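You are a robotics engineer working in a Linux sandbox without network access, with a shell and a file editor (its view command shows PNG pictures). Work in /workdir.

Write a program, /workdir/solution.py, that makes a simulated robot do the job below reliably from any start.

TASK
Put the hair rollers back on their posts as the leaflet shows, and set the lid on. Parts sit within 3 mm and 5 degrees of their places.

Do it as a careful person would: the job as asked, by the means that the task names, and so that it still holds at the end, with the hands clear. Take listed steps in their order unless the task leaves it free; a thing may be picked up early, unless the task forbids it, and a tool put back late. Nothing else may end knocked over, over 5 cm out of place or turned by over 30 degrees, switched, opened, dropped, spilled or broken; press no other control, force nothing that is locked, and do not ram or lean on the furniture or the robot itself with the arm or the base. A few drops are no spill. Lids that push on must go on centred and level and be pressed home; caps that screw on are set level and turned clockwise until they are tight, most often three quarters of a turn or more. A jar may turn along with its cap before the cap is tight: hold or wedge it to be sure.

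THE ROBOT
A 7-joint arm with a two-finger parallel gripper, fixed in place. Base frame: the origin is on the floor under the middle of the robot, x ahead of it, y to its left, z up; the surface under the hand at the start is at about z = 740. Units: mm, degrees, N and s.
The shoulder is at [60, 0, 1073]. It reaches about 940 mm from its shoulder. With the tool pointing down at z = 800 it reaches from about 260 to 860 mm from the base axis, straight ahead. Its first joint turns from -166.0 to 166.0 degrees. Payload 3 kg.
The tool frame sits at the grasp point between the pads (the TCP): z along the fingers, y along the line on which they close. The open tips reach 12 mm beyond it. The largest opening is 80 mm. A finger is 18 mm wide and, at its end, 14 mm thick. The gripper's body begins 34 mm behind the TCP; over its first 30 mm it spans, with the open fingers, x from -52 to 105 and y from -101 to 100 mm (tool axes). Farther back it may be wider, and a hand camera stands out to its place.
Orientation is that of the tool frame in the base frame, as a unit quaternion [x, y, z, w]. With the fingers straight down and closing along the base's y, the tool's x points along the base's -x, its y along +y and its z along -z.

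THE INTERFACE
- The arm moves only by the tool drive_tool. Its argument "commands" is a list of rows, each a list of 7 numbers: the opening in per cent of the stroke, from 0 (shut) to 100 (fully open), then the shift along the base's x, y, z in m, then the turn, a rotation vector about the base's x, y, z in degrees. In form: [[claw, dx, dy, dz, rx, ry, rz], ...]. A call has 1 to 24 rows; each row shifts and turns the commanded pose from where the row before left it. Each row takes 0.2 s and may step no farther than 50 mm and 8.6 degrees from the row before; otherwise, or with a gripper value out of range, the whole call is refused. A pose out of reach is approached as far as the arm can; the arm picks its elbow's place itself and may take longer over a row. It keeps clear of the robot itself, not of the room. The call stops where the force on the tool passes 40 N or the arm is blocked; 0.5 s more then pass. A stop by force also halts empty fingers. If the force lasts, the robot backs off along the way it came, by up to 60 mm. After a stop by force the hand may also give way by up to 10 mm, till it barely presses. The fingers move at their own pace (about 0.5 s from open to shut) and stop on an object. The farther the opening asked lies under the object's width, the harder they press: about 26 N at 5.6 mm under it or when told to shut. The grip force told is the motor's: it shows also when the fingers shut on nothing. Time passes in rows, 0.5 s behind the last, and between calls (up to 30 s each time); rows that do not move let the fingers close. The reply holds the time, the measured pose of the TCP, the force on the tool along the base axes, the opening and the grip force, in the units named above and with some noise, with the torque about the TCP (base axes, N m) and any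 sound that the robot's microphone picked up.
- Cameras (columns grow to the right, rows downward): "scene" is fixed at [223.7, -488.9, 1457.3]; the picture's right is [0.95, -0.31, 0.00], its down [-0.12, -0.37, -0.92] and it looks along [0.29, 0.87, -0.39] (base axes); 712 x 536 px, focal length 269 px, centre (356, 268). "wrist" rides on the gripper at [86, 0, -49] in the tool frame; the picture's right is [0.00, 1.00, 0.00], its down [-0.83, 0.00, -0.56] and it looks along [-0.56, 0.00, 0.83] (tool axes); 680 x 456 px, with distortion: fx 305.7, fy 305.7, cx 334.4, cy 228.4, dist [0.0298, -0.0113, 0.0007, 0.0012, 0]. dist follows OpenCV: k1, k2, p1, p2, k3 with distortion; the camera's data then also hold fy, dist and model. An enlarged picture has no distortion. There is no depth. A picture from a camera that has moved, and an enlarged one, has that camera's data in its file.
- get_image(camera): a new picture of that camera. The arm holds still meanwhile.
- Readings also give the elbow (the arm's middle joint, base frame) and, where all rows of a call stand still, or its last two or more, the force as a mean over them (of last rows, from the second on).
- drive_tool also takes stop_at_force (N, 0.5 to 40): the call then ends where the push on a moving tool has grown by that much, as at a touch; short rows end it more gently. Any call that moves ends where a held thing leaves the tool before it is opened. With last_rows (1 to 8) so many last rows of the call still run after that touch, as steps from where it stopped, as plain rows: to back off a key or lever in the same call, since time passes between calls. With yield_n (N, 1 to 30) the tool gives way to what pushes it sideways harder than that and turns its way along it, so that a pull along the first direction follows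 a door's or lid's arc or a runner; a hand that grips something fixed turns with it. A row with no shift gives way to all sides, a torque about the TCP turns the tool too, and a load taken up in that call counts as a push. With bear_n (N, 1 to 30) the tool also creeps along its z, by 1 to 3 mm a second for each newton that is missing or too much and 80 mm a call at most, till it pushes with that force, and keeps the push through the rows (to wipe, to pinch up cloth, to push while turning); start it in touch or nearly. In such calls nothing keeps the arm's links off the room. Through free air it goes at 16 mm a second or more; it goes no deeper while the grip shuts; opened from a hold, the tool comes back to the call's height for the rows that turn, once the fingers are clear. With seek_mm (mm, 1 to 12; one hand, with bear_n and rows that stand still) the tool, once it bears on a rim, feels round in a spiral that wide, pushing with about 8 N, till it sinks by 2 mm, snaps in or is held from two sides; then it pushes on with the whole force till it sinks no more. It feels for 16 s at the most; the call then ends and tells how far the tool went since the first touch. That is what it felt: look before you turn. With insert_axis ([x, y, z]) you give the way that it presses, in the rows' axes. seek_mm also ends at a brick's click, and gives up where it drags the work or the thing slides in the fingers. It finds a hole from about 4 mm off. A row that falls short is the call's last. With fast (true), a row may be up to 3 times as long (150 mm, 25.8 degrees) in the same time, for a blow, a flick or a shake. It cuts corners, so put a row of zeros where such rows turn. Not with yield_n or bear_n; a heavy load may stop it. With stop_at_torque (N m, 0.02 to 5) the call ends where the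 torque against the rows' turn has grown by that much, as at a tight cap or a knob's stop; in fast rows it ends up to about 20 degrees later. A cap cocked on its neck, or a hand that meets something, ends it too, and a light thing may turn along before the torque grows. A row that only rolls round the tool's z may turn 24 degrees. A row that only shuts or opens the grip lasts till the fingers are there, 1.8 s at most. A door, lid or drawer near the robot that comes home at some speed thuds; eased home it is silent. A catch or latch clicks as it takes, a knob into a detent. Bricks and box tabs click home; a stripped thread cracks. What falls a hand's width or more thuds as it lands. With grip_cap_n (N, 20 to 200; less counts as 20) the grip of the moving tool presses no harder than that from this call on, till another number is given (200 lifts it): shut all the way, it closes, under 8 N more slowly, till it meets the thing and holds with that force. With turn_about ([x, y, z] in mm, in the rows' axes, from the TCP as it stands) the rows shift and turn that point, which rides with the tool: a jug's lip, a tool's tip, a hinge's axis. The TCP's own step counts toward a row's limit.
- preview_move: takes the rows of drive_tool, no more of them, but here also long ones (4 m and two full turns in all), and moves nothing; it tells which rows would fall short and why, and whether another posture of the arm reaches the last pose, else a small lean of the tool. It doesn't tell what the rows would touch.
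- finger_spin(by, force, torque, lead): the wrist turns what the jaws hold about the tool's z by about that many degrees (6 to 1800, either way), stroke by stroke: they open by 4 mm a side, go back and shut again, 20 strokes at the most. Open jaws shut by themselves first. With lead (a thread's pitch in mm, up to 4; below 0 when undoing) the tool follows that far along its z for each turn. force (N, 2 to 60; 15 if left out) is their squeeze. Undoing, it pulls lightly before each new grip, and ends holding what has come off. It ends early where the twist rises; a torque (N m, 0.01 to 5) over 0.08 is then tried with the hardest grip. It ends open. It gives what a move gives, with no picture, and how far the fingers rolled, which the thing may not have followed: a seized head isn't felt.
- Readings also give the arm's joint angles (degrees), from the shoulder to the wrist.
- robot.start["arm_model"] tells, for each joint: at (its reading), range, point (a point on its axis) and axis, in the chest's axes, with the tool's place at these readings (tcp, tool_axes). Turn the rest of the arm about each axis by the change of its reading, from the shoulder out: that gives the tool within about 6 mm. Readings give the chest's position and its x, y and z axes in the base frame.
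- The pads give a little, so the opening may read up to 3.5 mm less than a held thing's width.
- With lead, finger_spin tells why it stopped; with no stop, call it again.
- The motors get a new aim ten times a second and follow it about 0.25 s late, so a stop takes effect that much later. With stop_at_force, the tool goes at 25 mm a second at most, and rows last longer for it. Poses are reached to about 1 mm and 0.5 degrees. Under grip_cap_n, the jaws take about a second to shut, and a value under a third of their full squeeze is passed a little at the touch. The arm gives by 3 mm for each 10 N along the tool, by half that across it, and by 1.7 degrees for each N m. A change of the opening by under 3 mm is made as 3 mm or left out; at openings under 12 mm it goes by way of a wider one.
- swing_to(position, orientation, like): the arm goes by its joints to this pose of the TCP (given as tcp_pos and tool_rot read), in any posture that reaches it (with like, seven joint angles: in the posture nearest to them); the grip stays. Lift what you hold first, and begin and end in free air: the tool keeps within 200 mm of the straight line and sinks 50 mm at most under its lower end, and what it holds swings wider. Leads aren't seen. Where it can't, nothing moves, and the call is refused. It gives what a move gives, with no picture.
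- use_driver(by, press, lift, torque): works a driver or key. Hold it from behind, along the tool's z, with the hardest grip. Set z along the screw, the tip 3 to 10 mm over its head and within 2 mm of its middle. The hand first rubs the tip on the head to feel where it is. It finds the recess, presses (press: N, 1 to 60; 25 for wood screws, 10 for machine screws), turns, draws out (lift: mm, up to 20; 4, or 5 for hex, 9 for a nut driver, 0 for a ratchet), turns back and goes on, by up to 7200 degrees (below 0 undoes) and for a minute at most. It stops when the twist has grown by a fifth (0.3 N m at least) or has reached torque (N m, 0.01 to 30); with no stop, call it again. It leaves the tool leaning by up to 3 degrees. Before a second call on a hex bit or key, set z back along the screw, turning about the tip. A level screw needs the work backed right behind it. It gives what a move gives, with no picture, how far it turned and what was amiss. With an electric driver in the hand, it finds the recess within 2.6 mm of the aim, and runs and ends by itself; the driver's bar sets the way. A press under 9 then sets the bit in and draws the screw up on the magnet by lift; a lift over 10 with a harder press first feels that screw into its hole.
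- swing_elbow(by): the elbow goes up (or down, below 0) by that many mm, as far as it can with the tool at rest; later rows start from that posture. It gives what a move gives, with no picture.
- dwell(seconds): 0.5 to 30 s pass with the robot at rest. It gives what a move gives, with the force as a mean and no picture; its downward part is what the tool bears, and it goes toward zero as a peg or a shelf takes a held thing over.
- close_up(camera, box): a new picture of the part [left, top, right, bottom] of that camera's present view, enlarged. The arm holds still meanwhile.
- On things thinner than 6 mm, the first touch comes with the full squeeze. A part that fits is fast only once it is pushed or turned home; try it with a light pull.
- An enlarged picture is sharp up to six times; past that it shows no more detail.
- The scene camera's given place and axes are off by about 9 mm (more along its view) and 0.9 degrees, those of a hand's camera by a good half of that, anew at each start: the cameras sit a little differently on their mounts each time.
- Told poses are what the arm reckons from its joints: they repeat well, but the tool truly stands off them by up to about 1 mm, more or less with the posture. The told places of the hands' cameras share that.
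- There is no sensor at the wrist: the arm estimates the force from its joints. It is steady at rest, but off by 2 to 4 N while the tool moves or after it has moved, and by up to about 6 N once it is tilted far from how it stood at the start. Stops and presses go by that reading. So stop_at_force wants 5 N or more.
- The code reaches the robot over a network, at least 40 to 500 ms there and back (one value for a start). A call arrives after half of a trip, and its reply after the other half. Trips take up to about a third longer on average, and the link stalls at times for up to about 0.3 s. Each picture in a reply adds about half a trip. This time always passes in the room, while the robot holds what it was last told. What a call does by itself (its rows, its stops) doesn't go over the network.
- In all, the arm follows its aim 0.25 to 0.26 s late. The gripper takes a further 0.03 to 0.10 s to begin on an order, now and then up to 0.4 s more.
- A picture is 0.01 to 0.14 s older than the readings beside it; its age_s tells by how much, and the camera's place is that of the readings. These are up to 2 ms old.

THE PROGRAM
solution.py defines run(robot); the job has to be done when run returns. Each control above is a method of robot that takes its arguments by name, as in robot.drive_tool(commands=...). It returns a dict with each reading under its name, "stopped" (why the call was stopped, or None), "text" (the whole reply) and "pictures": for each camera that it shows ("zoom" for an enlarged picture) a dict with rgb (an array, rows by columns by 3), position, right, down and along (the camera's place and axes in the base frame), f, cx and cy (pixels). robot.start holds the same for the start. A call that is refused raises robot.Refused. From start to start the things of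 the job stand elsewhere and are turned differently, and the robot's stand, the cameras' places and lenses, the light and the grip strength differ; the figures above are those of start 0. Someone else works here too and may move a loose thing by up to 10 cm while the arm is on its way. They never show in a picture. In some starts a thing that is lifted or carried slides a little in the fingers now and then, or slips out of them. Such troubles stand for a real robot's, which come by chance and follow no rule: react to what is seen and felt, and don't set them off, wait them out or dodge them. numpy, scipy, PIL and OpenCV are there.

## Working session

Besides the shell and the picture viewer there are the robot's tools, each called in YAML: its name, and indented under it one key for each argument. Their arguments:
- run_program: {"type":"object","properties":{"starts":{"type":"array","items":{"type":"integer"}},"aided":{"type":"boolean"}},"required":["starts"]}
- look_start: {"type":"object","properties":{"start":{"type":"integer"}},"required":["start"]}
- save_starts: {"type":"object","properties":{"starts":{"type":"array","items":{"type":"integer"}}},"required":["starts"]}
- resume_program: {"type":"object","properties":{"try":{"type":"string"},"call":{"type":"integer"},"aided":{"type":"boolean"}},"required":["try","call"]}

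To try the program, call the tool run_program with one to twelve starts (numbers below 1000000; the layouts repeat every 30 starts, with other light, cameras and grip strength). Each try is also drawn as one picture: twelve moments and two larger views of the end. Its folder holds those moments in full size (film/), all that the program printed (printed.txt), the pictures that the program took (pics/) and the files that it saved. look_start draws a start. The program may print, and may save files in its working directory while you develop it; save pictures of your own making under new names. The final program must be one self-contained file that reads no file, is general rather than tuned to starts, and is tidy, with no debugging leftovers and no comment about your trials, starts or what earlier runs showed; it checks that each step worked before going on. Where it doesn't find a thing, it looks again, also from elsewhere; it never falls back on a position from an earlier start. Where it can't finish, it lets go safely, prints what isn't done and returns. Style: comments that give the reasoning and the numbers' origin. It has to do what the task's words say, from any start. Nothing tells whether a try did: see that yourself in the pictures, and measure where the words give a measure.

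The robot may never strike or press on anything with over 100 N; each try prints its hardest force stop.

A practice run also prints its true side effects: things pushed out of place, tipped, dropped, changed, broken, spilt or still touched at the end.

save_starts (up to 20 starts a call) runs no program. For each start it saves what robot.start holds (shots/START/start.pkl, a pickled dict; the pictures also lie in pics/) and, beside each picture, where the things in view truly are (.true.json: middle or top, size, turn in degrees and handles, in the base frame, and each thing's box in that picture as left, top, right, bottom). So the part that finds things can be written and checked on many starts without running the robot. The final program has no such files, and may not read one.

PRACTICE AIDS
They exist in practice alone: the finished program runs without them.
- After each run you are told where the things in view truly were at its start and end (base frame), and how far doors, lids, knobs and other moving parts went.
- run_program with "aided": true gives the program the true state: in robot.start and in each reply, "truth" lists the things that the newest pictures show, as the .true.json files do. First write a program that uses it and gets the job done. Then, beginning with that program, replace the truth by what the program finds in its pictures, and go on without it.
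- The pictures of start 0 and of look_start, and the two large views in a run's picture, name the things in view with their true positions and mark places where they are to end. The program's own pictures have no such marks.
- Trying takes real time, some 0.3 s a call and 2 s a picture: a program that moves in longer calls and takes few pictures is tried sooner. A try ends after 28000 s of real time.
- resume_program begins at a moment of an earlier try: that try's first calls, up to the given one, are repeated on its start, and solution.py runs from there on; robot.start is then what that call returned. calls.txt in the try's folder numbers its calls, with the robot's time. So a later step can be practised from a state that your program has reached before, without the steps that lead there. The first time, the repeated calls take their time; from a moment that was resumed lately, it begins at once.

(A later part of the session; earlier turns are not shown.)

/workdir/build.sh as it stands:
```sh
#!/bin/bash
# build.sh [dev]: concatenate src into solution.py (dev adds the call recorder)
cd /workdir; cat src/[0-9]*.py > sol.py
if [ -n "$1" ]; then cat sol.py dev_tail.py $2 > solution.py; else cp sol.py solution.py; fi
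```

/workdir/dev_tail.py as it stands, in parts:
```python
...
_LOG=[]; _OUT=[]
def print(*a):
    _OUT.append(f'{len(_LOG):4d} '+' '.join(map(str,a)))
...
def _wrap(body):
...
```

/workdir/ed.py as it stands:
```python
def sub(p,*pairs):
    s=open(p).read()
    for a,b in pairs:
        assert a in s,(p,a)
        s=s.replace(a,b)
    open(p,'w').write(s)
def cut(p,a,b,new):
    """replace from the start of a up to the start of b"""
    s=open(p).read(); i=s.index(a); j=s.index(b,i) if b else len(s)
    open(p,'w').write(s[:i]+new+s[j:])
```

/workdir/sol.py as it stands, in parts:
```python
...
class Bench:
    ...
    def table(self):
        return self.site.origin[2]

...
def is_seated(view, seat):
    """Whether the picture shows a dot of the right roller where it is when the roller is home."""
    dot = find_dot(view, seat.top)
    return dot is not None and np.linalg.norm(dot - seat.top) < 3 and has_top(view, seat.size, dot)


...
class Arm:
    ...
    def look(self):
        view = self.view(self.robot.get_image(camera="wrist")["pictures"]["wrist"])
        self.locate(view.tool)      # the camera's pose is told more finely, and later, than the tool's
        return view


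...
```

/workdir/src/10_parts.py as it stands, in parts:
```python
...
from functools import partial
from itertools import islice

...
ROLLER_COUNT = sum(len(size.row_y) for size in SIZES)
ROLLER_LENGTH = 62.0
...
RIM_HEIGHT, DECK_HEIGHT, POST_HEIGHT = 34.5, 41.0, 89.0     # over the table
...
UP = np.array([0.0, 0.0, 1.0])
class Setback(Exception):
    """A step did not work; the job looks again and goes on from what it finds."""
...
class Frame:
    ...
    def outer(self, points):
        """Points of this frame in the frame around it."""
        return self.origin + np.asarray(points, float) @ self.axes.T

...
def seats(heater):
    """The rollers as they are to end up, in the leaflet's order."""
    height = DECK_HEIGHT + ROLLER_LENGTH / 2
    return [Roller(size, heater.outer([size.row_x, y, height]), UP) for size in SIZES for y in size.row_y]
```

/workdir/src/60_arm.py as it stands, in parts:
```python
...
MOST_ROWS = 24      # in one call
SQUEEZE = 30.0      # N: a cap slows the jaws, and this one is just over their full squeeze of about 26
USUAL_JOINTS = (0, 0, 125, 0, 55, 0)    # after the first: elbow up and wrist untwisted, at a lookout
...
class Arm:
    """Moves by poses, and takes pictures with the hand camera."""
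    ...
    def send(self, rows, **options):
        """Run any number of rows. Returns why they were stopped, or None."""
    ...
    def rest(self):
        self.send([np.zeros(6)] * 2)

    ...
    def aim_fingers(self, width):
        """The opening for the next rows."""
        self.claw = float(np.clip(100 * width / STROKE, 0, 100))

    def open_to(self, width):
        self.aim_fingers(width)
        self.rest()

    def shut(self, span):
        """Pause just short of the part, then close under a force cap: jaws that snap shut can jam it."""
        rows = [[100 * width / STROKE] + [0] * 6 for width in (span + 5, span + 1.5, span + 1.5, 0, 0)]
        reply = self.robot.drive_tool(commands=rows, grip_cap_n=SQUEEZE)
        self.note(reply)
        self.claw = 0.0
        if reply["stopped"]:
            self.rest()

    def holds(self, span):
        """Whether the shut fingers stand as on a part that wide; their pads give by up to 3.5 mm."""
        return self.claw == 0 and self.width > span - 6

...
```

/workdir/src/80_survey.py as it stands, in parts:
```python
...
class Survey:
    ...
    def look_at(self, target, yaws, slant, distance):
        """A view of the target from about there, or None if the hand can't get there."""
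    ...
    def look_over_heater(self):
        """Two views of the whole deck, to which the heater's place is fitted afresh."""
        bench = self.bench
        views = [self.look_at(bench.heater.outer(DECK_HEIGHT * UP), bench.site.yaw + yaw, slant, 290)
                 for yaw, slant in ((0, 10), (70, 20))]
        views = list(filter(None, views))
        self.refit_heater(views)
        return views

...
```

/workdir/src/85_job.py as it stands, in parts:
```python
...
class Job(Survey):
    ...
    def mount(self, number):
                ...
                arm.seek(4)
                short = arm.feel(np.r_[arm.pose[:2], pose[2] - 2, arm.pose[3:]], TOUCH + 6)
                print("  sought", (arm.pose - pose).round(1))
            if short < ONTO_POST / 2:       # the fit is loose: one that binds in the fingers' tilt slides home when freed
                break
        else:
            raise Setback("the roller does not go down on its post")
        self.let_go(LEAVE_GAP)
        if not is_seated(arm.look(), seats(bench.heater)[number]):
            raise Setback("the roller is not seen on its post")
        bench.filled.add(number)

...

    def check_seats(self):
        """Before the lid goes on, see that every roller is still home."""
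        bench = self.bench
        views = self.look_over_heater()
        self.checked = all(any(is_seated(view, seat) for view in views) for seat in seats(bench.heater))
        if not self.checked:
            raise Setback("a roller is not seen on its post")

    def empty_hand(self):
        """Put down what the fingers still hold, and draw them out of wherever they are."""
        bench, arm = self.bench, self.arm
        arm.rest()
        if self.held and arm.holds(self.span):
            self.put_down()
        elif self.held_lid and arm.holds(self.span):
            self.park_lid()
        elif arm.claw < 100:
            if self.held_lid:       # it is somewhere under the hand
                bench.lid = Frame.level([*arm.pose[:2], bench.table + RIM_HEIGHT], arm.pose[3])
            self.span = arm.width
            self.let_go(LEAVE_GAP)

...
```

View /workdir/v/seat_037_start229.png

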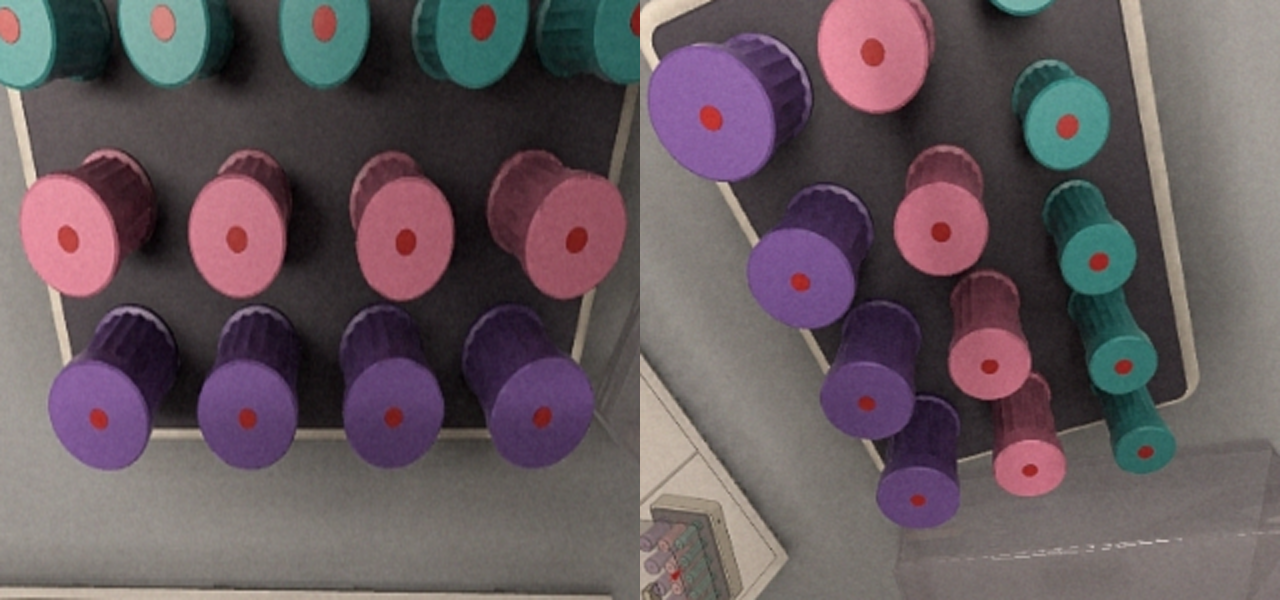

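```bash
cd /workdir; python - <<'E'
from ed import *
cut('src/85_job.py','    def check_seats(','    def empty_hand(','''    def seen_home(self, seat, views):
        """Whether one of the views shows that seat's roller home, or else a closer look does."""
        closer = (self.look_at(seat.top, self.bench.site.yaw + yaw, 15, 200) for yaw in (0, 70))
        return any(view and is_seated(view, seat) for view in chain(views, closer))

    def check_seats(self):
        """Before the lid goes on, see that every roller is still home."""
        bench = self.bench
        views = self.look_over_heater()
        bench.filled = {number for number, seat in enumerate(seats(bench.heater)) if self.seen_home(seat, views)}
        self.checked = len(bench.filled) == ROLLER_COUNT
        if not self.checked:
            raise Setback("a roller is not seen on its post")

''')
sub('src/85_job.py',('if not is_seated(arm.look(), seats(bench.heater)[number]):','if not self.seen_home(seats(bench.heater)[number], [arm.look()]):'))
sub('src/10_parts.py',('import islice','import chain, islice'))
sub('src/80_survey.py',('''        views = [self.look_at(bench.heater.outer(DECK_HEIGHT * UP), bench.site.yaw + yaw, slant, 290)
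                 for yaw, slant in ((0, 10), (70, 20))]''','''        middle = bench.heater.outer((DECK_HEIGHT + ROLLER_LENGTH / 2) * UP)
        views = [self.look_at(middle, bench.site.yaw + yaw, slant, 280) for yaw, slant in ((0, 15), (70, 20))]'''))
E
cat > dev_shut.py <<'E'
def run(robot):
    def go(ws,**k):
        r=robot.drive_tool(commands=[[w/.8]+[0]*6 for w in ws],**k); _bi.print(ws,r['time'],r['gripper_width'],r['grasp_force'],r['force'],r['tcp_pos'],(r['stopped'] or '')[:70]); return r
    go([30,26.5,26.5,0,0],grip_cap_n=30.0)
    for i in range(3):
        go([37,37]); go([30,26.5,26.5,0,0],grip_cap_n=30.0)
E
./build.sh dev dev_shut.py
```

```text
(no output)
```

resume_program:
  try: "037_start226"
  call: 364

```text
start 226: the program ran to its end; ended at 673 s after 7 calls; force stops 1, the hardest at 58 N; side effects: roller small is still touched; picture: runs/038_start226/film.png
truly, at the start (base frame, mm): large hair roller middle [465.0, 174.0, 771.0], turned 69.0 degrees; large hair roller middle [468.0, 18.0, 771.0], turned 88.0 degrees; large hair roller middle [678.0, 142.0, 771.0], turned 82.0 degrees; large hair roller middle [821.0, 64.0, 771.0], turned 87.0 degrees; medium hair roller middle [611.0, 85.0, 771.0], turned 85.0 degrees; medium hair roller middle [544.0, -11.0, 771.0], turned 124.0 degrees; medium hair roller middle [798.0, 159.0, 771.0], turned 111.0 degrees; medium hair roller middle [760.0, 0.0, 755.0], turned 114.0 degrees; small hair roller middle [537.0, 148.0, 771.0], turned 72.0 degrees; small hair roller middle [613.0, 139.0, 771.0], turned 127.0 degrees; small hair roller middle [519.0, 100.0, 771.0], turned 67.0 degrees; small hair roller middle [601.0, 33.0, 771.0], turned 65.0 degrees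; small hair roller middle [683.0, 59.0, 752.0], turned -6.0 degrees; clear lid middle [661.0, 588.0, 789.0], turned -2.0 degrees; white pump middle [618.0, -80.0, 812.0], turned 90.0 degrees; screw collar middle [524.0, -70.0, 748.0], turned 90.0 degrees
truly, at the end (base frame, mm): large hair roller middle [686.0, 358.0, 812.0], turned 91.0 degrees; large hair roller middle [687.0, 246.0, 812.0], turned 133.0 degrees; large hair roller middle [686.0, 303.0, 812.0], turned 82.0 degrees; large hair roller middle [686.0, 414.0, 812.0], turned 115.0 degrees; medium hair roller middle [634.0, 357.0, 812.0], turned 93.0 degrees; medium hair roller middle [633.0, 414.0, 812.0], turned 162.0 degrees; medium hair roller middle [633.0, 303.0, 812.0], turned -102.0 degrees; medium hair roller middle [633.0, 246.0, 812.0], turned -178.0 degrees; small hair roller middle [585.0, 421.0, 812.0], turned 87.0 degrees; small hair roller middle [612.0, 140.0, 771.0], turned 127.0 degrees; small hair roller middle [586.0, 375.0, 812.0], turned 165.0 degrees; small hair roller middle [601.0, 33.0, 771.0], turned 65.0 degrees; small hair roller middle [683.0, 59.0, 752.0], turned -6.0 degrees; clear lid middle [661.0, 588.0, 789.0], turned -2.0 degrees; roller heater middle [635.0, 330.0, 784.0], turned -90.0 degrees; white pump middle [618.0, -80.0, 812.0], turned 90.0 degrees
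[30, 26.5, 26.5, 0, 0] 663.4 36.0 0.2 [0.2, 2.0, 0.5] [612.0, 139.3, 793.7] stopped in row 4: the force on the tool passed its limit at 58 N (the 
[37, 37] 664.4 37.0 0.1 [1.6, 2.8, -0.2] [612.1, 139.6, 793.9] 
[30, 26.5, 26.5, 0, 0] 666.4 25.9 25.8 [1.6, 2.8, -0.2] [612.1, 139.6, 793.9] 
[37, 37] 667.6 37.0 0.2 [1.5, 2.8, -0.2] [612.1, 139.6, 793.9] 
[30, 26.5, 26.5, 0, 0] 669.6 25.9 25.4 [0.9, 2.6, 0.2] [612.1, 139.5, 793.9] 
[37, 37] 670.8 37.0 0.1 [0.8, 2.6, 0.2] [612.1, 139.5, 793.9] 
[30, 26.5, 26.5, 0, 0] 672.9 25.9 25.5 [0.8, 2.4, 0.4] [612.1, 139.5, 793.9]
```

```bash
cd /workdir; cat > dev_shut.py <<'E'
def run(robot):
    def go(ws,**k):
        r=robot.drive_tool(commands=[[w/.8]+[0]*6 for w in ws],**k); _bi.print(ws,r['time'],r['gripper_width'],r['grasp_force'],r['force'],r['torque'],r['tcp_pos'],(r['stopped'] or '')[:70]); return r
    robot.get_image(camera='wrist')
    go([30],grip_cap_n=30.0); robot.get_image(camera='wrist')
    go([26.5],grip_cap_n=30.0); robot.get_image(camera='wrist')
    go([0,0],grip_cap_n=30.0); robot.get_image(camera='wrist')
E
./build.sh dev dev_shut.py
```

```text
(no output)
```

resume_program:
  try: "037_start226"
  call: 364

```text
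start 226: the program ran to its end; ended at 665 s after 7 calls; force stops 0; side effects: roller small is still touched; picture: runs/039_start226/film.png
truly, at the start (base frame, mm): large hair roller middle [465.0, 174.0, 771.0], turned 69.0 degrees; large hair roller middle [468.0, 18.0, 771.0], turned 88.0 degrees; large hair roller middle [678.0, 142.0, 771.0], turned 82.0 degrees; large hair roller middle [821.0, 64.0, 771.0], turned 87.0 degrees; medium hair roller middle [611.0, 85.0, 771.0], turned 85.0 degrees; medium hair roller middle [544.0, -11.0, 771.0], turned 124.0 degrees; medium hair roller middle [798.0, 159.0, 771.0], turned 111.0 degrees; medium hair roller middle [760.0, 0.0, 755.0], turned 114.0 degrees; small hair roller middle [537.0, 148.0, 771.0], turned 72.0 degrees; small hair roller middle [613.0, 139.0, 771.0], turned 127.0 degrees; small hair roller middle [519.0, 100.0, 771.0], turned 67.0 degrees; small hair roller middle [601.0, 33.0, 771.0], turned 65.0 degrees; small hair roller middle [683.0, 59.0, 752.0], turned -6.0 degrees; clear lid middle [661.0, 588.0, 789.0], turned -2.0 degrees; white pump middle [618.0, -80.0, 812.0], turned 90.0 degrees; screw collar middle [524.0, -70.0, 748.0], turned 90.0 degrees
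truly, at the end (base frame, mm): large hair roller middle [686.0, 358.0, 812.0], turned 91.0 degrees; large hair roller middle [687.0, 246.0, 812.0], turned 133.0 degrees; large hair roller middle [686.0, 303.0, 812.0], turned 82.0 degrees; large hair roller middle [686.0, 414.0, 812.0], turned 115.0 degrees; medium hair roller middle [634.0, 357.0, 812.0], turned 93.0 degrees; medium hair roller middle [633.0, 414.0, 812.0], turned 162.0 degrees; medium hair roller middle [633.0, 303.0, 812.0], turned -102.0 degrees; medium hair roller middle [633.0, 246.0, 812.0], turned -178.0 degrees; small hair roller middle [585.0, 421.0, 812.0], turned 87.0 degrees; small hair roller middle [613.0, 139.0, 771.0], turned 127.0 degrees; small hair roller middle [586.0, 375.0, 812.0], turned 165.0 degrees; small hair roller middle [601.0, 33.0, 771.0], turned 65.0 degrees; small hair roller middle [683.0, 59.0, 752.0], turned -6.0 degrees; clear lid middle [661.0, 588.0, 789.0], turned -2.0 degrees; roller heater middle [635.0, 330.0, 784.0], turned -90.0 degrees; white pump middle [618.0, -80.0, 812.0], turned 90.0 degrees
[30] 662.9 30.0 0.2 [0.1, 0.8, -0.3] [-0.26, -0.11, 0.05] [612.3, 139.4, 793.9] 
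[26.5] 663.9 26.9 0.1 [0.1, 0.9, -0.3] [-0.27, -0.12, 0.05] [612.2, 139.4, 793.9] 
[0, 0] 665.2 25.9 25.5 [-0.8, 2.1, 0.1] [-0.43, -0.06, 0.17] [612.2, 139.2, 794.1]
```

```bash
cd /workdir; python - <<'E'
from ed import *
cut('src/60_arm.py','    def shut(self','    def holds(','''    def shut(self, span):
        """Close in steps, each in a call of its own: jaws that meet a part at full speed can jam it against the table."""
        for width in (span + 5, span + 1.5):
            self.open_to(width)
        self.aim_fingers(0)
        if self.send([np.zeros(6)] * 2, grip_cap_n=SQUEEZE):
            self.rest()

''')
E
cat > dev_shut.py <<'E'
def _probe(robot):
    robot.start=dict(robot.start); robot.start['pictures']=robot.get_image(camera='wrist')['pictures']
    a=Arm(robot); a.shut(36.6)
    for nm,k,o in _LOG[1:]: _bi.print(o['time'],o['gripper_width'],o['grasp_force'],o['force'],o['stopped'])
run=_wrap(_probe)
E
./build.sh dev dev_shut.py
```

```text
(no output)
```

resume_program:
  try: "037_start215"
  call: 79

```text
start 215: the program ran to its end; ended at 160 s after 5 calls; force stops 1, the hardest at 40 N; side effects: roller large is still touched; picture: runs/040_start215/film.png
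truly, at the start (base frame, mm): large hair roller middle [437.0, 228.0, 771.0], turned 109.0 degrees; large hair roller middle [438.0, 125.0, 771.0], turned 89.0 degrees; large hair roller middle [652.0, 208.0, 771.0], turned 85.0 degrees; large hair roller middle [780.0, 137.0, 771.0], turned 108.0 degrees; medium hair roller middle [497.0, 190.0, 771.0], turned 117.0 degrees; medium hair roller middle [683.0, 83.0, 771.0], turned 88.0 degrees; medium hair roller middle [769.0, 299.0, 771.0], turned 113.0 degrees; medium hair roller middle [834.0, 68.0, 755.0], turned 71.0 degrees; small hair roller middle [492.0, 105.0, 771.0], turned 91.0 degrees; small hair roller middle [557.0, 208.0, 771.0], turned 89.0 degrees; small hair roller middle [614.0, 35.0, 771.0], turned 119.0 degrees; small hair roller middle [767.0, 244.0, 771.0], turned 92.0 degrees; small hair roller middle [717.0, 161.0, 752.0], turned 21.0 degrees; clear lid middle [629.0, 638.0, 789.0], turned -8.0 degrees; white pump middle [618.0, -30.0, 812.0], turned 90.0 degrees; screw collar middle [524.0, -20.0, 748.0], turned 90.0 degrees
truly, at the end (base frame, mm): large hair roller middle [686.0, 409.0, 812.0], turned 124.0 degrees; large hair roller middle [438.0, 125.0, 771.0], turned 88.0 degrees; large hair roller middle [686.0, 353.0, 812.0], turned 71.0 degrees; large hair roller middle [686.0, 464.0, 812.0], turned 139.0 degrees; medium hair roller middle [497.0, 190.0, 771.0], turned 117.0 degrees; medium hair roller middle [683.0, 83.0, 771.0], turned 88.0 degrees; medium hair roller middle [769.0, 299.0, 771.0], turned 113.0 degrees; medium hair roller middle [834.0, 68.0, 755.0], turned 71.0 degrees; small hair roller middle [492.0, 105.0, 771.0], turned 91.0 degrees; small hair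 roller middle [557.0, 208.0, 771.0], turned 89.0 degrees; small hair roller middle [614.0, 35.0, 771.0], turned 119.0 degrees; small hair roller middle [767.0, 244.0, 771.0], turned 92.0 degrees; small hair roller middle [717.0, 161.0, 752.0], turned 21.0 degrees; clear lid middle [629.0, 638.0, 789.0], turned -8.0 degrees; screw collar middle [524.0, -20.0, 748.0], turned 90.0 degrees; screw collar middle [524.0, -86.0, 748.0], turned 90.0 degrees
157.0 41.6 0.1 [0.2, 0.4, -0.7] None
158.0 37.6 0.1 [0.2, 0.2, -0.9] None
158.9 36.2 28.1 [0.0, -0.2, -1.5] stopped in row 1: the force on the tool passed its limit at 40 N (the readings are from after the stop); the commanded pose is now the measured one
159.9 36.2 27.9 [-0.1, -0.4, -1.4] None
3 s;
```

resume_program:
  try: "037_start219"
  call: 311

```text
start 219: the program ran to its end; ended at 635 s after 5 calls; force stops 1, the hardest at 40 N; side effects: roller large is still touched; picture: runs/041_start219/film.png
truly, at the start (base frame, mm): large hair roller middle [475.0, 285.0, 771.0], turned 124.0 degrees; large hair roller middle [411.0, 214.0, 771.0], turned -49.0 degrees; large hair roller middle [657.0, 229.0, 771.0], turned 91.0 degrees; large hair roller middle [863.0, 194.0, 771.0], turned 82.0 degrees; medium hair roller middle [600.0, 199.0, 771.0], turned -1.0 degrees; medium hair roller middle [693.0, 80.0, 771.0], turned 103.0 degrees; medium hair roller middle [793.0, 314.0, 771.0], turned 90.0 degrees; medium hair roller middle [809.0, 93.0, 755.0], turned 74.0 degrees; small hair roller middle [494.0, 151.0, 771.0], turned 110.0 degrees; small hair roller middle [538.0, 230.0, 771.0], turned 111.0 degrees; small hair roller middle [601.0, 104.0, 771.0], turned 81.0 degrees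; small hair roller middle [694.0, 146.0, 771.0], turned 77.0 degrees; small hair roller middle [716.0, 216.0, 752.0], turned -5.0 degrees; clear lid middle [624.0, 687.0, 789.0], turned -1.0 degrees; roller heater middle [635.0, 430.0, 784.0], turned -90.0 degrees
truly, at the end (base frame, mm): large hair roller middle [385.0, 370.0, 771.0], turned -99.0 degrees; large hair roller middle [386.0, 521.0, 758.0], turned -135.0 degrees; large hair roller middle [686.0, 514.0, 812.0], turned 106.0 degrees; large hair roller middle [686.0, 458.0, 812.0], turned 121.0 degrees; medium hair roller middle [600.0, 199.0, 771.0], turned -1.0 degrees; medium hair roller middle [693.0, 80.0, 771.0], turned 103.0 degrees; medium hair roller middle [793.0, 314.0, 771.0], turned 90.0 degrees; medium hair roller middle [809.0, 93.0, 755.0], turned 74.0 degrees; small hair roller middle [494.0, 151.0, 771.0], turned 110.0 degrees; small hair roller middle [543.0, 225.0, 771.0], turned 116.0 degrees; small hair roller middle [601.0, 104.0, 771.0], turned 81.0 degrees; small hair roller middle [694.0, 146.0, 771.0], turned 77.0 degrees; small hair roller middle [716.0, 216.0, 752.0], turned -5.0 degrees; clear lid middle [624.0, 687.0, 789.0], turned -1.0 degrees; roller heater middle [635.0, 430.0, 784.0], turned -90.0 degrees; screw collar middle [524.0, 30.0, 748.0], turned 90.0 degrees
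630.5 41.6 0.0 [-0.7, 1.9, -0.9] None
631.8 38.6 0.1 [-0.8, 2.0, -0.9] None
632.9 36.1 19.2 [0.1, 1.6, 1.5] stopped in row 1: the force on the tool passed its limit at 40 N (the readings are from after the stop); the commanded pose is now the measured one
635.0 36.2 25.2 [-0.2, 1.2, 0.1] None
4 s;
```

```bash
cd /workdir; python - <<'E'
from ed import *
cut('src/60_arm.py','    def shut(self','    def holds(','''    def shut(self, span):
        """Close in steps, and squeeze lightly before fully: jaws that snap shut can jam a part against the table."""
        for width in (span + 5, span + 1.5):
            self.open_to(width)
        self.aim_fingers(0)
        for cap in SQUEEZES:
            if self.send([np.zeros(6)] * 2, grip_cap_n=cap):
                self.rest()

''')
sub('src/60_arm.py',('SQUEEZE = 30.0      # N: a cap slows the jaws, and this one is just over their full squeeze of about 26','SQUEEZES = (20, 30)     # N: the least cap there is, and one just over the full squeeze of about 26'))
E
./build.sh dev dev_shut.py
```

```text
(no output)
```

resume_program:
  try: "037_start215"
  call: 79

```text
start 215: the program ran to its end; ended at 161 s after 6 calls; force stops 1, the hardest at 40 N; side effects: roller large is still touched; picture: runs/042_start215/film.png
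truly, at the start (base frame, mm): large hair roller middle [437.0, 228.0, 771.0], turned 109.0 degrees; large hair roller middle [438.0, 125.0, 771.0], turned 89.0 degrees; large hair roller middle [652.0, 208.0, 771.0], turned 85.0 degrees; large hair roller middle [780.0, 137.0, 771.0], turned 108.0 degrees; medium hair roller middle [497.0, 190.0, 771.0], turned 117.0 degrees; medium hair roller middle [683.0, 83.0, 771.0], turned 88.0 degrees; medium hair roller middle [769.0, 299.0, 771.0], turned 113.0 degrees; medium hair roller middle [834.0, 68.0, 755.0], turned 71.0 degrees; small hair roller middle [492.0, 105.0, 771.0], turned 91.0 degrees; small hair roller middle [557.0, 208.0, 771.0], turned 89.0 degrees; small hair roller middle [614.0, 35.0, 771.0], turned 119.0 degrees; small hair roller middle [767.0, 244.0, 771.0], turned 92.0 degrees; small hair roller middle [717.0, 161.0, 752.0], turned 21.0 degrees; clear lid middle [629.0, 638.0, 789.0], turned -8.0 degrees; white pump middle [618.0, -30.0, 812.0], turned 90.0 degrees; screw collar middle [524.0, -20.0, 748.0], turned 90.0 degrees
truly, at the end (base frame, mm): large hair roller middle [686.0, 409.0, 812.0], turned 124.0 degrees; large hair roller middle [438.0, 125.0, 771.0], turned 88.0 degrees; large hair roller middle [686.0, 353.0, 812.0], turned 71.0 degrees; large hair roller middle [686.0, 464.0, 812.0], turned 139.0 degrees; medium hair roller middle [497.0, 190.0, 771.0], turned 117.0 degrees; medium hair roller middle [683.0, 83.0, 771.0], turned 88.0 degrees; medium hair roller middle [769.0, 299.0, 771.0], turned 113.0 degrees; medium hair roller middle [834.0, 68.0, 755.0], turned 71.0 degrees; small hair roller middle [492.0, 105.0, 771.0], turned 91.0 degrees; small hair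 roller middle [557.0, 208.0, 771.0], turned 89.0 degrees; small hair roller middle [614.0, 35.0, 771.0], turned 119.0 degrees; small hair roller middle [767.0, 244.0, 771.0], turned 92.0 degrees; small hair roller middle [717.0, 161.0, 752.0], turned 21.0 degrees; clear lid middle [629.0, 638.0, 789.0], turned -8.0 degrees; screw collar middle [524.0, -20.0, 748.0], turned 90.0 degrees; screw collar middle [524.0, -86.0, 748.0], turned 90.0 degrees
157.0 41.6 0.1 [0.2, 0.4, -0.7] None
158.0 37.6 0.1 [0.2, 0.2, -0.9] None
158.9 36.2 16.9 [0.3, -0.1, -1.5] stopped in row 1: the force on the tool passed its limit at 40 N (the readings are from after the stop); the commanded pose is now the measured one
159.9 36.2 16.7 [0.2, -0.3, -1.4] None
160.9 36.2 27.7 [0.4, -0.1, -1.4] None
4 s;
```

resume_program:
  try: "037_start219"
  call: 311

```text
start 219: the program ran to its end; ended at 635 s after 5 calls; force stops 0; side effects: roller large is still touched; picture: runs/043_start219/film.png
truly, at the start (base frame, mm): large hair roller middle [475.0, 285.0, 771.0], turned 124.0 degrees; large hair roller middle [411.0, 214.0, 771.0], turned -49.0 degrees; large hair roller middle [657.0, 229.0, 771.0], turned 91.0 degrees; large hair roller middle [863.0, 194.0, 771.0], turned 82.0 degrees; medium hair roller middle [600.0, 199.0, 771.0], turned -1.0 degrees; medium hair roller middle [693.0, 80.0, 771.0], turned 103.0 degrees; medium hair roller middle [793.0, 314.0, 771.0], turned 90.0 degrees; medium hair roller middle [809.0, 93.0, 755.0], turned 74.0 degrees; small hair roller middle [494.0, 151.0, 771.0], turned 110.0 degrees; small hair roller middle [538.0, 230.0, 771.0], turned 111.0 degrees; small hair roller middle [601.0, 104.0, 771.0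], turned 81.0 degrees; small hair roller middle [694.0, 146.0, 771.0], turned 77.0 degrees; small hair roller middle [716.0, 216.0, 752.0], turned -5.0 degrees; clear lid middle [624.0, 687.0, 789.0], turned -1.0 degrees; roller heater middle [635.0, 430.0, 784.0], turned -90.0 degrees
truly, at the end (base frame, mm): large hair roller middle [385.0, 371.0, 771.0], turned -94.0 degrees; large hair roller middle [386.0, 521.0, 758.0], turned -135.0 degrees; large hair roller middle [686.0, 514.0, 812.0], turned 106.0 degrees; large hair roller middle [686.0, 458.0, 812.0], turned 121.0 degrees; medium hair roller middle [600.0, 199.0, 771.0], turned -1.0 degrees; medium hair roller middle [693.0, 80.0, 771.0], turned 103.0 degrees; medium hair roller middle [793.0, 314.0, 771.0], turned 90.0 degrees; medium hair roller middle [809.0, 93.0, 755.0], turned 74.0 degrees; small hair roller middle [494.0, 151.0, 771.0], turned 110.0 degrees; small hair roller middle [543.0, 225.0, 771.0], turned 116.0 degrees; small hair roller middle [601.0, 104.0, 771.0], turned 81.0 degrees; small hair roller middle [694.0, 146.0, 771.0], turned 77.0 degrees; small hair roller middle [716.0, 216.0, 752.0], turned -5.0 degrees; clear lid middle [624.0, 687.0, 789.0], turned -1.0 degrees; roller heater middle [635.0, 430.0, 784.0], turned -90.0 degrees; screw collar middle [524.0, 30.0, 748.0], turned 90.0 degrees
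630.3 41.6 0.0 [-0.7, 2.1, -0.9] None
631.6 38.6 0.1 [-0.7, 2.0, -0.9] None
633.1 37.0 16.8 [-1.1, 1.9, -0.6] None
634.4 37.0 25.7 [-1.0, 1.9, -0.8] None
4 s;
```

```bash
cd /workdir; ls; ls src; wc -l src/*.py; cat build.sh
```

```text
ba.py
build.sh
calls.py
dev_drop.py
dev_liddrop.py
dev_prev.py
dev_probe.py
dev_resume.py
dev_shut.py
dev_survey.py
dev_tail.py
dev_untangle.py
ed.py
geo.py
jt.py
m1.py
m2.py
m3.py
m4.py
m5.py
mont.py
pics
replay.py
runs
sheet.py
shots
slips.py
sol.py
sol_a.py
sol_b.py
solution.py
src
src_033
start0
t_a.py
t_col.py
t_fh.py
t_handle.py
t_handle2.py
t_heat.py
t_held.py
t_held2.py
t_held3.py
t_held4.py
t_joint.py
t_joint2.py
t_joint3.py
t_lean.py
t_lean2.py
t_lidcol.py
t_map.py
t_mount.py
t_over.py
t_plan.py
t_post.py
t_rep.py
t_seat.py
t_spot.py
t_tmp.py
truths.py
v
10_parts.py
30_plan.py
35_grasp.py
40_view.py
60_arm.py
80_survey.py
85_job.py
   194 src/10_parts.py
   263 src/30_plan.py
   373 src/35_grasp.py
   702 src/40_view.py
   147 src/60_arm.py
   266 src/80_survey.py
   382 src/85_job.py
  2327 total
#!/bin/bash
# build.sh [dev]: concatenate src into solution.py (dev adds the call recorder)
cd /workdir; cat src/[0-9]*.py > sol.py
if [ -n "$1" ]; then cat sol.py dev_tail.py $2 > solution.py; else cp sol.py solution.py; fi
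```

```bash
cd /workdir; ./build.sh dev; cat src/10_parts.py src/60_arm.py
```

```text
"""Put the hair rollers on their posts as the leaflet shows, and set the lid on.

The leaflet's order is: four large rollers on the back row, four medium ones on the
middle row, five small ones on the front row, then the lid. A roller goes on with
its hole down and its red dot up.

The program finds the heater, calibrates the hand camera on the rollers' dots and then
repeats one loop: look, choose a grasp that is in reach and clear of everything, look
again, grip, measure the part in the fingers, place it, and check the result. A roller
that lies is first stood up on a free patch of the table.

Units are mm, degrees and N, in the base frame unless another is named.
"""
from contextlib import suppress
from copy import copy
from dataclasses import dataclass
from functools import partial
from itertools import chain, islice

import cv2
import numpy as np
from scipy.ndimage import gaussian_filter, gaussian_filter1d, maximum_filter
from scipy.optimize import least_squares
from scipy.spatial.transform import Rotation

# ---------------------------------------------------------------------------------
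# The parts. Their sizes are triangulated from enlarged hand-camera pictures.
# The heater's frame has its origin on the table under the heater's middle, x towards
# the row of thick posts and y along the rows.
# ---------------------------------------------------------------------------------


@dataclass(frozen=True)
class Size:
    name: str
    radius: float       # of the cap and the foot; the ribbed body is RIB_DEPTH thinner
    hue: float          # degrees, after white balance
    post_radius: float
    row_x: float        # where its posts stand in the heater's frame
    row_y: tuple


SIZES = (   # in the leaflet's order
    Size("large", 18.3, 271, 9, 51, (84, 28, -28, -84)),
    Size("medium", 15.3, 342, 7, -2, (84, 28, -28, -84)),
    Size("small", 12.5, 178, 5, -50, (90, 45, 0, -45, -90)),
)
ROLLER_COUNT = sum(len(size.row_y) for size in SIZES)
ROLLER_LENGTH = 62.0
CAP_LENGTH, RIB_DEPTH = 10.0, 1.0
DOT_RADIUS = 3.1
HEATER_HALF = np.array([93.0, 125.0])   # the cream body
DECK_HALF = np.array([84.2, 116.3])     # the dark plate on it, round which the lid sits
RIM_HEIGHT, DECK_HEIGHT, POST_HEIGHT = 34.5, 41.0, 89.0     # over the table
POST_TAPER = 2.0                        # a post's flat tip is this much thinner
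LID_HALF = np.array([120.5, 88.5])      # x along its handle
LID_HEIGHT = 77.0
HANDLE_HALF = np.array([30.2, 10.0, 11.0])
HANDLE_ROUNDING = 4.5
HANDLE_LEVEL = 86.0                     # of its middle, over the lid's lower edge
TABLE_GUESS = 740.0                     # from the task; measured again in the calibration

UP = np.array([0.0, 0.0, 1.0])


class Setback(Exception):
    """A step did not work; the job looks again and goes on from what it finds."""


class OutOfReach(Setback):
    """The arm can't get to a pose, and has not tried to."""


def unit(v):
    return v / np.linalg.norm(v, axis=-1, keepdims=True)


def turn(axis, degrees):
    """Rotation matrices about a named axis, for one angle or an array of them."""
    vector = np.multiply.outer(np.radians(degrees), np.eye(3)["xyz".index(axis)])
    return Rotation.from_rotvec(vector).as_matrix()


def heading(v):
    return np.degrees(np.arctan2(v[..., 1], v[..., 0]))


def wrap(degrees, period=360):
    return (degrees + period / 2) % period - period / 2


def angle_between(a, b):
    return np.degrees(np.arccos(np.clip(np.sum(a * b, -1), -1, 1)))


def lattice(*values):
    """Every combination of the given values, one to a row."""
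    return np.stack(np.meshgrid(*values, indexing="ij"), -1).reshape(-1, len(values)).astype(float)


def ring(radius, count=24):
    angle = np.linspace(0, 2 * np.pi, count, endpoint=False)
    return radius * np.column_stack([np.cos(angle), np.sin(angle), 0 * angle])


def drum(radius, length, rings=2):
    """Rings of points on an upright cylinder round the origin."""
    return np.vstack([ring(radius, 16) + z * UP for z in np.linspace(-length / 2, length / 2, rings)])


@dataclass
class Frame:
    origin: np.ndarray
    axes: np.ndarray    # as columns

    @staticmethod
    def level(origin, yaw):
        return Frame(np.array(origin, float), turn("z", yaw))

    @property
    def yaw(self):
        return heading(self.axes[:, 0])

    def outer(self, points):
        """Points of this frame in the frame around it."""
        return self.origin + np.asarray(points, float) @ self.axes.T

    def inner(self, points):
        return (np.asarray(points, float) - self.origin) @ self.axes

    def __matmul__(self, other):
        return Frame(self.outer(other.origin), self.axes @ other.axes)

    def inverse(self):
        return Frame(-self.origin @ self.axes, self.axes.T)

    def raised(self, by):
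        """Shifted along its own z."""
        return Frame(self.outer(by * UP), self.axes)

    def nudged(self, step):
        """Shifted by step[:3] and turned by step[3:], both in its own axes."""
        return self @ Frame(step[:3], Rotation.from_rotvec(step[3:], degrees=True).as_matrix())


@dataclass(eq=False)
class Roller:
    size: Size
    middle: np.ndarray
    axis: np.ndarray            # from the hole to the dot
    top_known: bool = True      # an outline alone leaves open which end is which
    examined: bool = False      # measured from several sides, with nothing assumed about how it rests

    @property
    def top(self):
        return self.middle + self.axis * ROLLER_LENGTH / 2

    @property
    def foot(self):
        return self.middle - self.axis * ROLLER_LENGTH / 2

    @property
    def upright(self):
        return self.top_known and self.axis[2] > 0.99

    @property
    def lying(self):
        return abs(self.axis[2]) < 0.7

    def frame(self):
        """At its middle, with z along the axis and, if it lies, x level."""
        x = unit(np.cross(UP if self.lying else [0, 1, 0], self.axis))
        return Frame(self.middle, np.column_stack([x, np.cross(self.axis, x), self.axis]))

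    def moved(self, frame):
        return Roller(self.size, frame.outer(self.middle), frame.axes @ self.axis, self.top_known)

    def rims(self, grow=0.0):
        """Points round its two ends."""
        return self.frame().outer(drum(self.size.radius + grow, ROLLER_LENGTH + 2 * grow))


def posts(heater):
    """Each post as a rod: (middle, axis, radius, length)."""
    return [(heater.outer([size.row_x, y, POST_HEIGHT / 2]), UP, size.post_radius, POST_HEIGHT)
            for size in SIZES for y in size.row_y]


def seats(heater):
    """The rollers as they are to end up, in the leaflet's order."""
    height = DECK_HEIGHT + ROLLER_LENGTH / 2
    return [Roller(size, heater.outer([size.row_x, y, height]), UP) for size in SIZES for y in size.row_y]


# ---------------------------------------------------------------------------------
# The arm
# ---------------------------------------------------------------------------------

MOST_ROWS = 24      # in one call
SQUEEZES = (20, 30)     # N: the least cap there is, and one just over the full squeeze of about 26
USUAL_JOINTS = (0, 0, 125, 0, 55, 0)    # after the first: elbow up and wrist untwisted, at a lookout


def lookout(bearing, radius=420.0):
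    """A pose so high and so close to the robot that the hand is clear of the bench, wherever that is."""
    return np.array([*(SHOULDER + turn("z", bearing) @ [radius, 0, 20]), bearing, 0, 0])


class Arm:
    """Moves by poses, and takes pictures with the hand camera."""

    def __init__(self, robot):
        self.robot = robot
        self.camera = Camera()
        self.claw = 100.0
        self.note(robot.start)
        self.camera_axes = tool_frame(self.pose).axes.T @ told_frame(robot.start["pictures"]["wrist"]).axes
        # The told camera place is off its nominal one by a part that turns with the hand (up to 5 mm)
        # and a part that doesn't (1.5 mm). Each picture adds three equations for them, good to 0.2 mm.
        self.equations = [np.column_stack([np.diag(0.2 / np.repeat([5, 1.5], 3)), np.zeros(6)])]

    def note(self, reply):
        self.width, self.joints = reply["gripper_width"], reply["joint angles"]
        self.force = np.array(reply["force"], float)
        self.locate(Frame(np.array(reply["tcp_pos"], float), Rotation.from_quat(reply["tool_rot"]).as_matrix()))

    def locate(self, tool):
        yaw, roll, pitch = Rotation.from_matrix(tool.axes @ np.diag([-1, 1, -1])).as_euler("ZXY", degrees=True)
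        wound = heading(tool.origin - SHOULDER) - self.joints[6]
        self.pose = np.array([*tool.origin, wound + wrap(yaw - wound), pitch, roll])

    def rows(self, way, stride, twist=6.0):
        """The way from here in even steps, each a shift in m and a rotation vector."""
        poses = [self.pose]
        for goal in way:
            if np.abs(goal - poses[-1]).max() > 0.05:
                poses.extend(between(poses[-1], np.asarray(goal), stride, twist))
        poses = np.array(poses)
        axes = tool_axes(poses)
        turns = [Rotation.from_matrix(b @ a.T).as_rotvec(degrees=True) for a, b in zip(axes, axes[1:])]
        return [np.r_[step / 1000, turned] for step, turned in zip(np.diff(poses[:, :3], axis=0), turns)]

    def commands(self, rows):
        return [[self.claw, *map(float, row)] for row in rows]

    def can_go(self, way):
        """Whether the arm would follow the way. Only the robot knows its own body and where its elbow will go."""
        coarser = (self.rows(way, 40 * factor, 6 * factor) for factor in (1, 2, 4, 8, 16))
        rows = next(rows for rows in coarser if len(rows) <= MOST_ROWS)
        return not rows or "fall short" not in self.robot.preview_move(commands=self.commands(rows))["text"]

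    def send(self, rows, **options):
        """Run any number of rows. Returns why they were stopped, or None."""
        for first in range(0, len(rows), MOST_ROWS):
            reply = self.robot.drive_tool(commands=self.commands(rows[first:first + MOST_ROWS]), **options)
            self.note(reply)
            if reply["stopped"]:
                return reply["stopped"]
        return None

    def drive(self, way, stride=40.0, rest=0, **options):
        """Go through the way points. Returns why the arm was stopped, or None."""
        return self.send(self.rows(way, stride) + [np.zeros(6)] * rest, **options)

    def move(self, way, stride=40.0):
        """Go through free air, and check that the arm got there."""
        stopped = self.drive(way, stride, rest=1)
        miss = np.abs(self.pose - way[-1])
        free = not stopped and np.linalg.norm(self.force) < 12
        if free and (miss[:3].max() > 2.5 or miss[3:].max() > 1.5) and miss.max() < 30:
            stopped = self.drive(way[-1:], stride, rest=1)
            miss = np.abs(self.pose - way[-1])
        if stopped or miss[:3].max() > 5 or miss[3:].max() > 3:
            raise Setback(f"the arm did not get where it was sent ({stopped or np.round(miss)})")

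    def untangle(self, bearing):
        """Rise, and swing the arm by its joints into its usual posture, here or else towards that bearing."""
        here = heading(self.pose[:3] - SHOULDER)
        self.drive([np.r_[self.pose[:2], max(lookout(here)[2] - 30, self.pose[2]), self.pose[3:]]])
        for bearing, radius in lattice((here, (here + bearing) / 2, bearing), (480, 420, 560)):
            goal = lookout(bearing, radius)
            orientation = Rotation.from_matrix(tool_axes(goal)).as_quat()
            with suppress(self.robot.Refused):
                self.note(self.robot.swing_to(position=goal[:3].tolist(), orientation=orientation.tolist(),
                                              like=[float(bearing), *USUAL_JOINTS]))
                return

    def rest(self):
        self.send([np.zeros(6)] * 2)

    def feel(self, goal, force):
        """Go slowly towards a pose until the push has grown by force. Returns how far short the tool ends."""
        way = goal - self.pose
        length = np.linalg.norm(way[:3])
        # The touch is expected in the last 10 mm; at half the pace there, it doesn't knock.
        self.drive([goal - way * left / length for left in (10, 7.5, 5, 2.5) if left < length] + [goal],
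                   stride=5.0, stop_at_force=force)
        return (goal - self.pose)[:3] @ way[:3] / length

    def seek(self, radius):
        """Bear down lightly and feel round for the place where the held part sinks in."""
        self.send([np.zeros(6)] * 4, bear_n=8, seek_mm=radius, insert_axis=[0, 0, -1])

    def aim_fingers(self, width):
        """The opening for the next rows."""
        self.claw = float(np.clip(100 * width / STROKE, 0, 100))

    def open_to(self, width):
        self.aim_fingers(width)
        self.rest()

    def shut(self, span):
        """Close in steps, and squeeze lightly before fully: jaws that snap shut can jam a part against the table."""
        for width in (span + 5, span + 1.5):
            self.open_to(width)
        self.aim_fingers(0)
        for cap in SQUEEZES:
            if self.send([np.zeros(6)] * 2, grip_cap_n=cap):
                self.rest()

    def holds(self, span):
        """Whether the shut fingers stand as on a part that wide; their pads give by up to 3.5 mm."""
        return self.claw == 0 and self.width > span - 6

    def view(self, picture):
        """A hand-camera picture that was taken in the present pose."""
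        tool, told = tool_frame(self.pose), told_frame(picture)
        self.equations.append(np.column_stack([tool.axes, np.eye(3), told.origin - tool.outer(CAMERA_IN_TOOL)]))
        rows = np.vstack(self.equations)
        turning, self.camera.drift = np.linalg.lstsq(rows[:, :6], rows[:, 6], rcond=None)[0].reshape(2, 3)
        mount = Frame(CAMERA_IN_TOOL + turning, self.camera_axes)
        view = View(picture, self.camera, Frame(told.origin - self.camera.drift, told.axes) @ mount.inverse())
        view.hide_fingers(self.width)
        return view

    def look(self):
        view = self.view(self.robot.get_image(camera="wrist")["pictures"]["wrist"])
        self.locate(view.tool)      # the camera's pose is told more finely, and later, than the tool's
        return view
```

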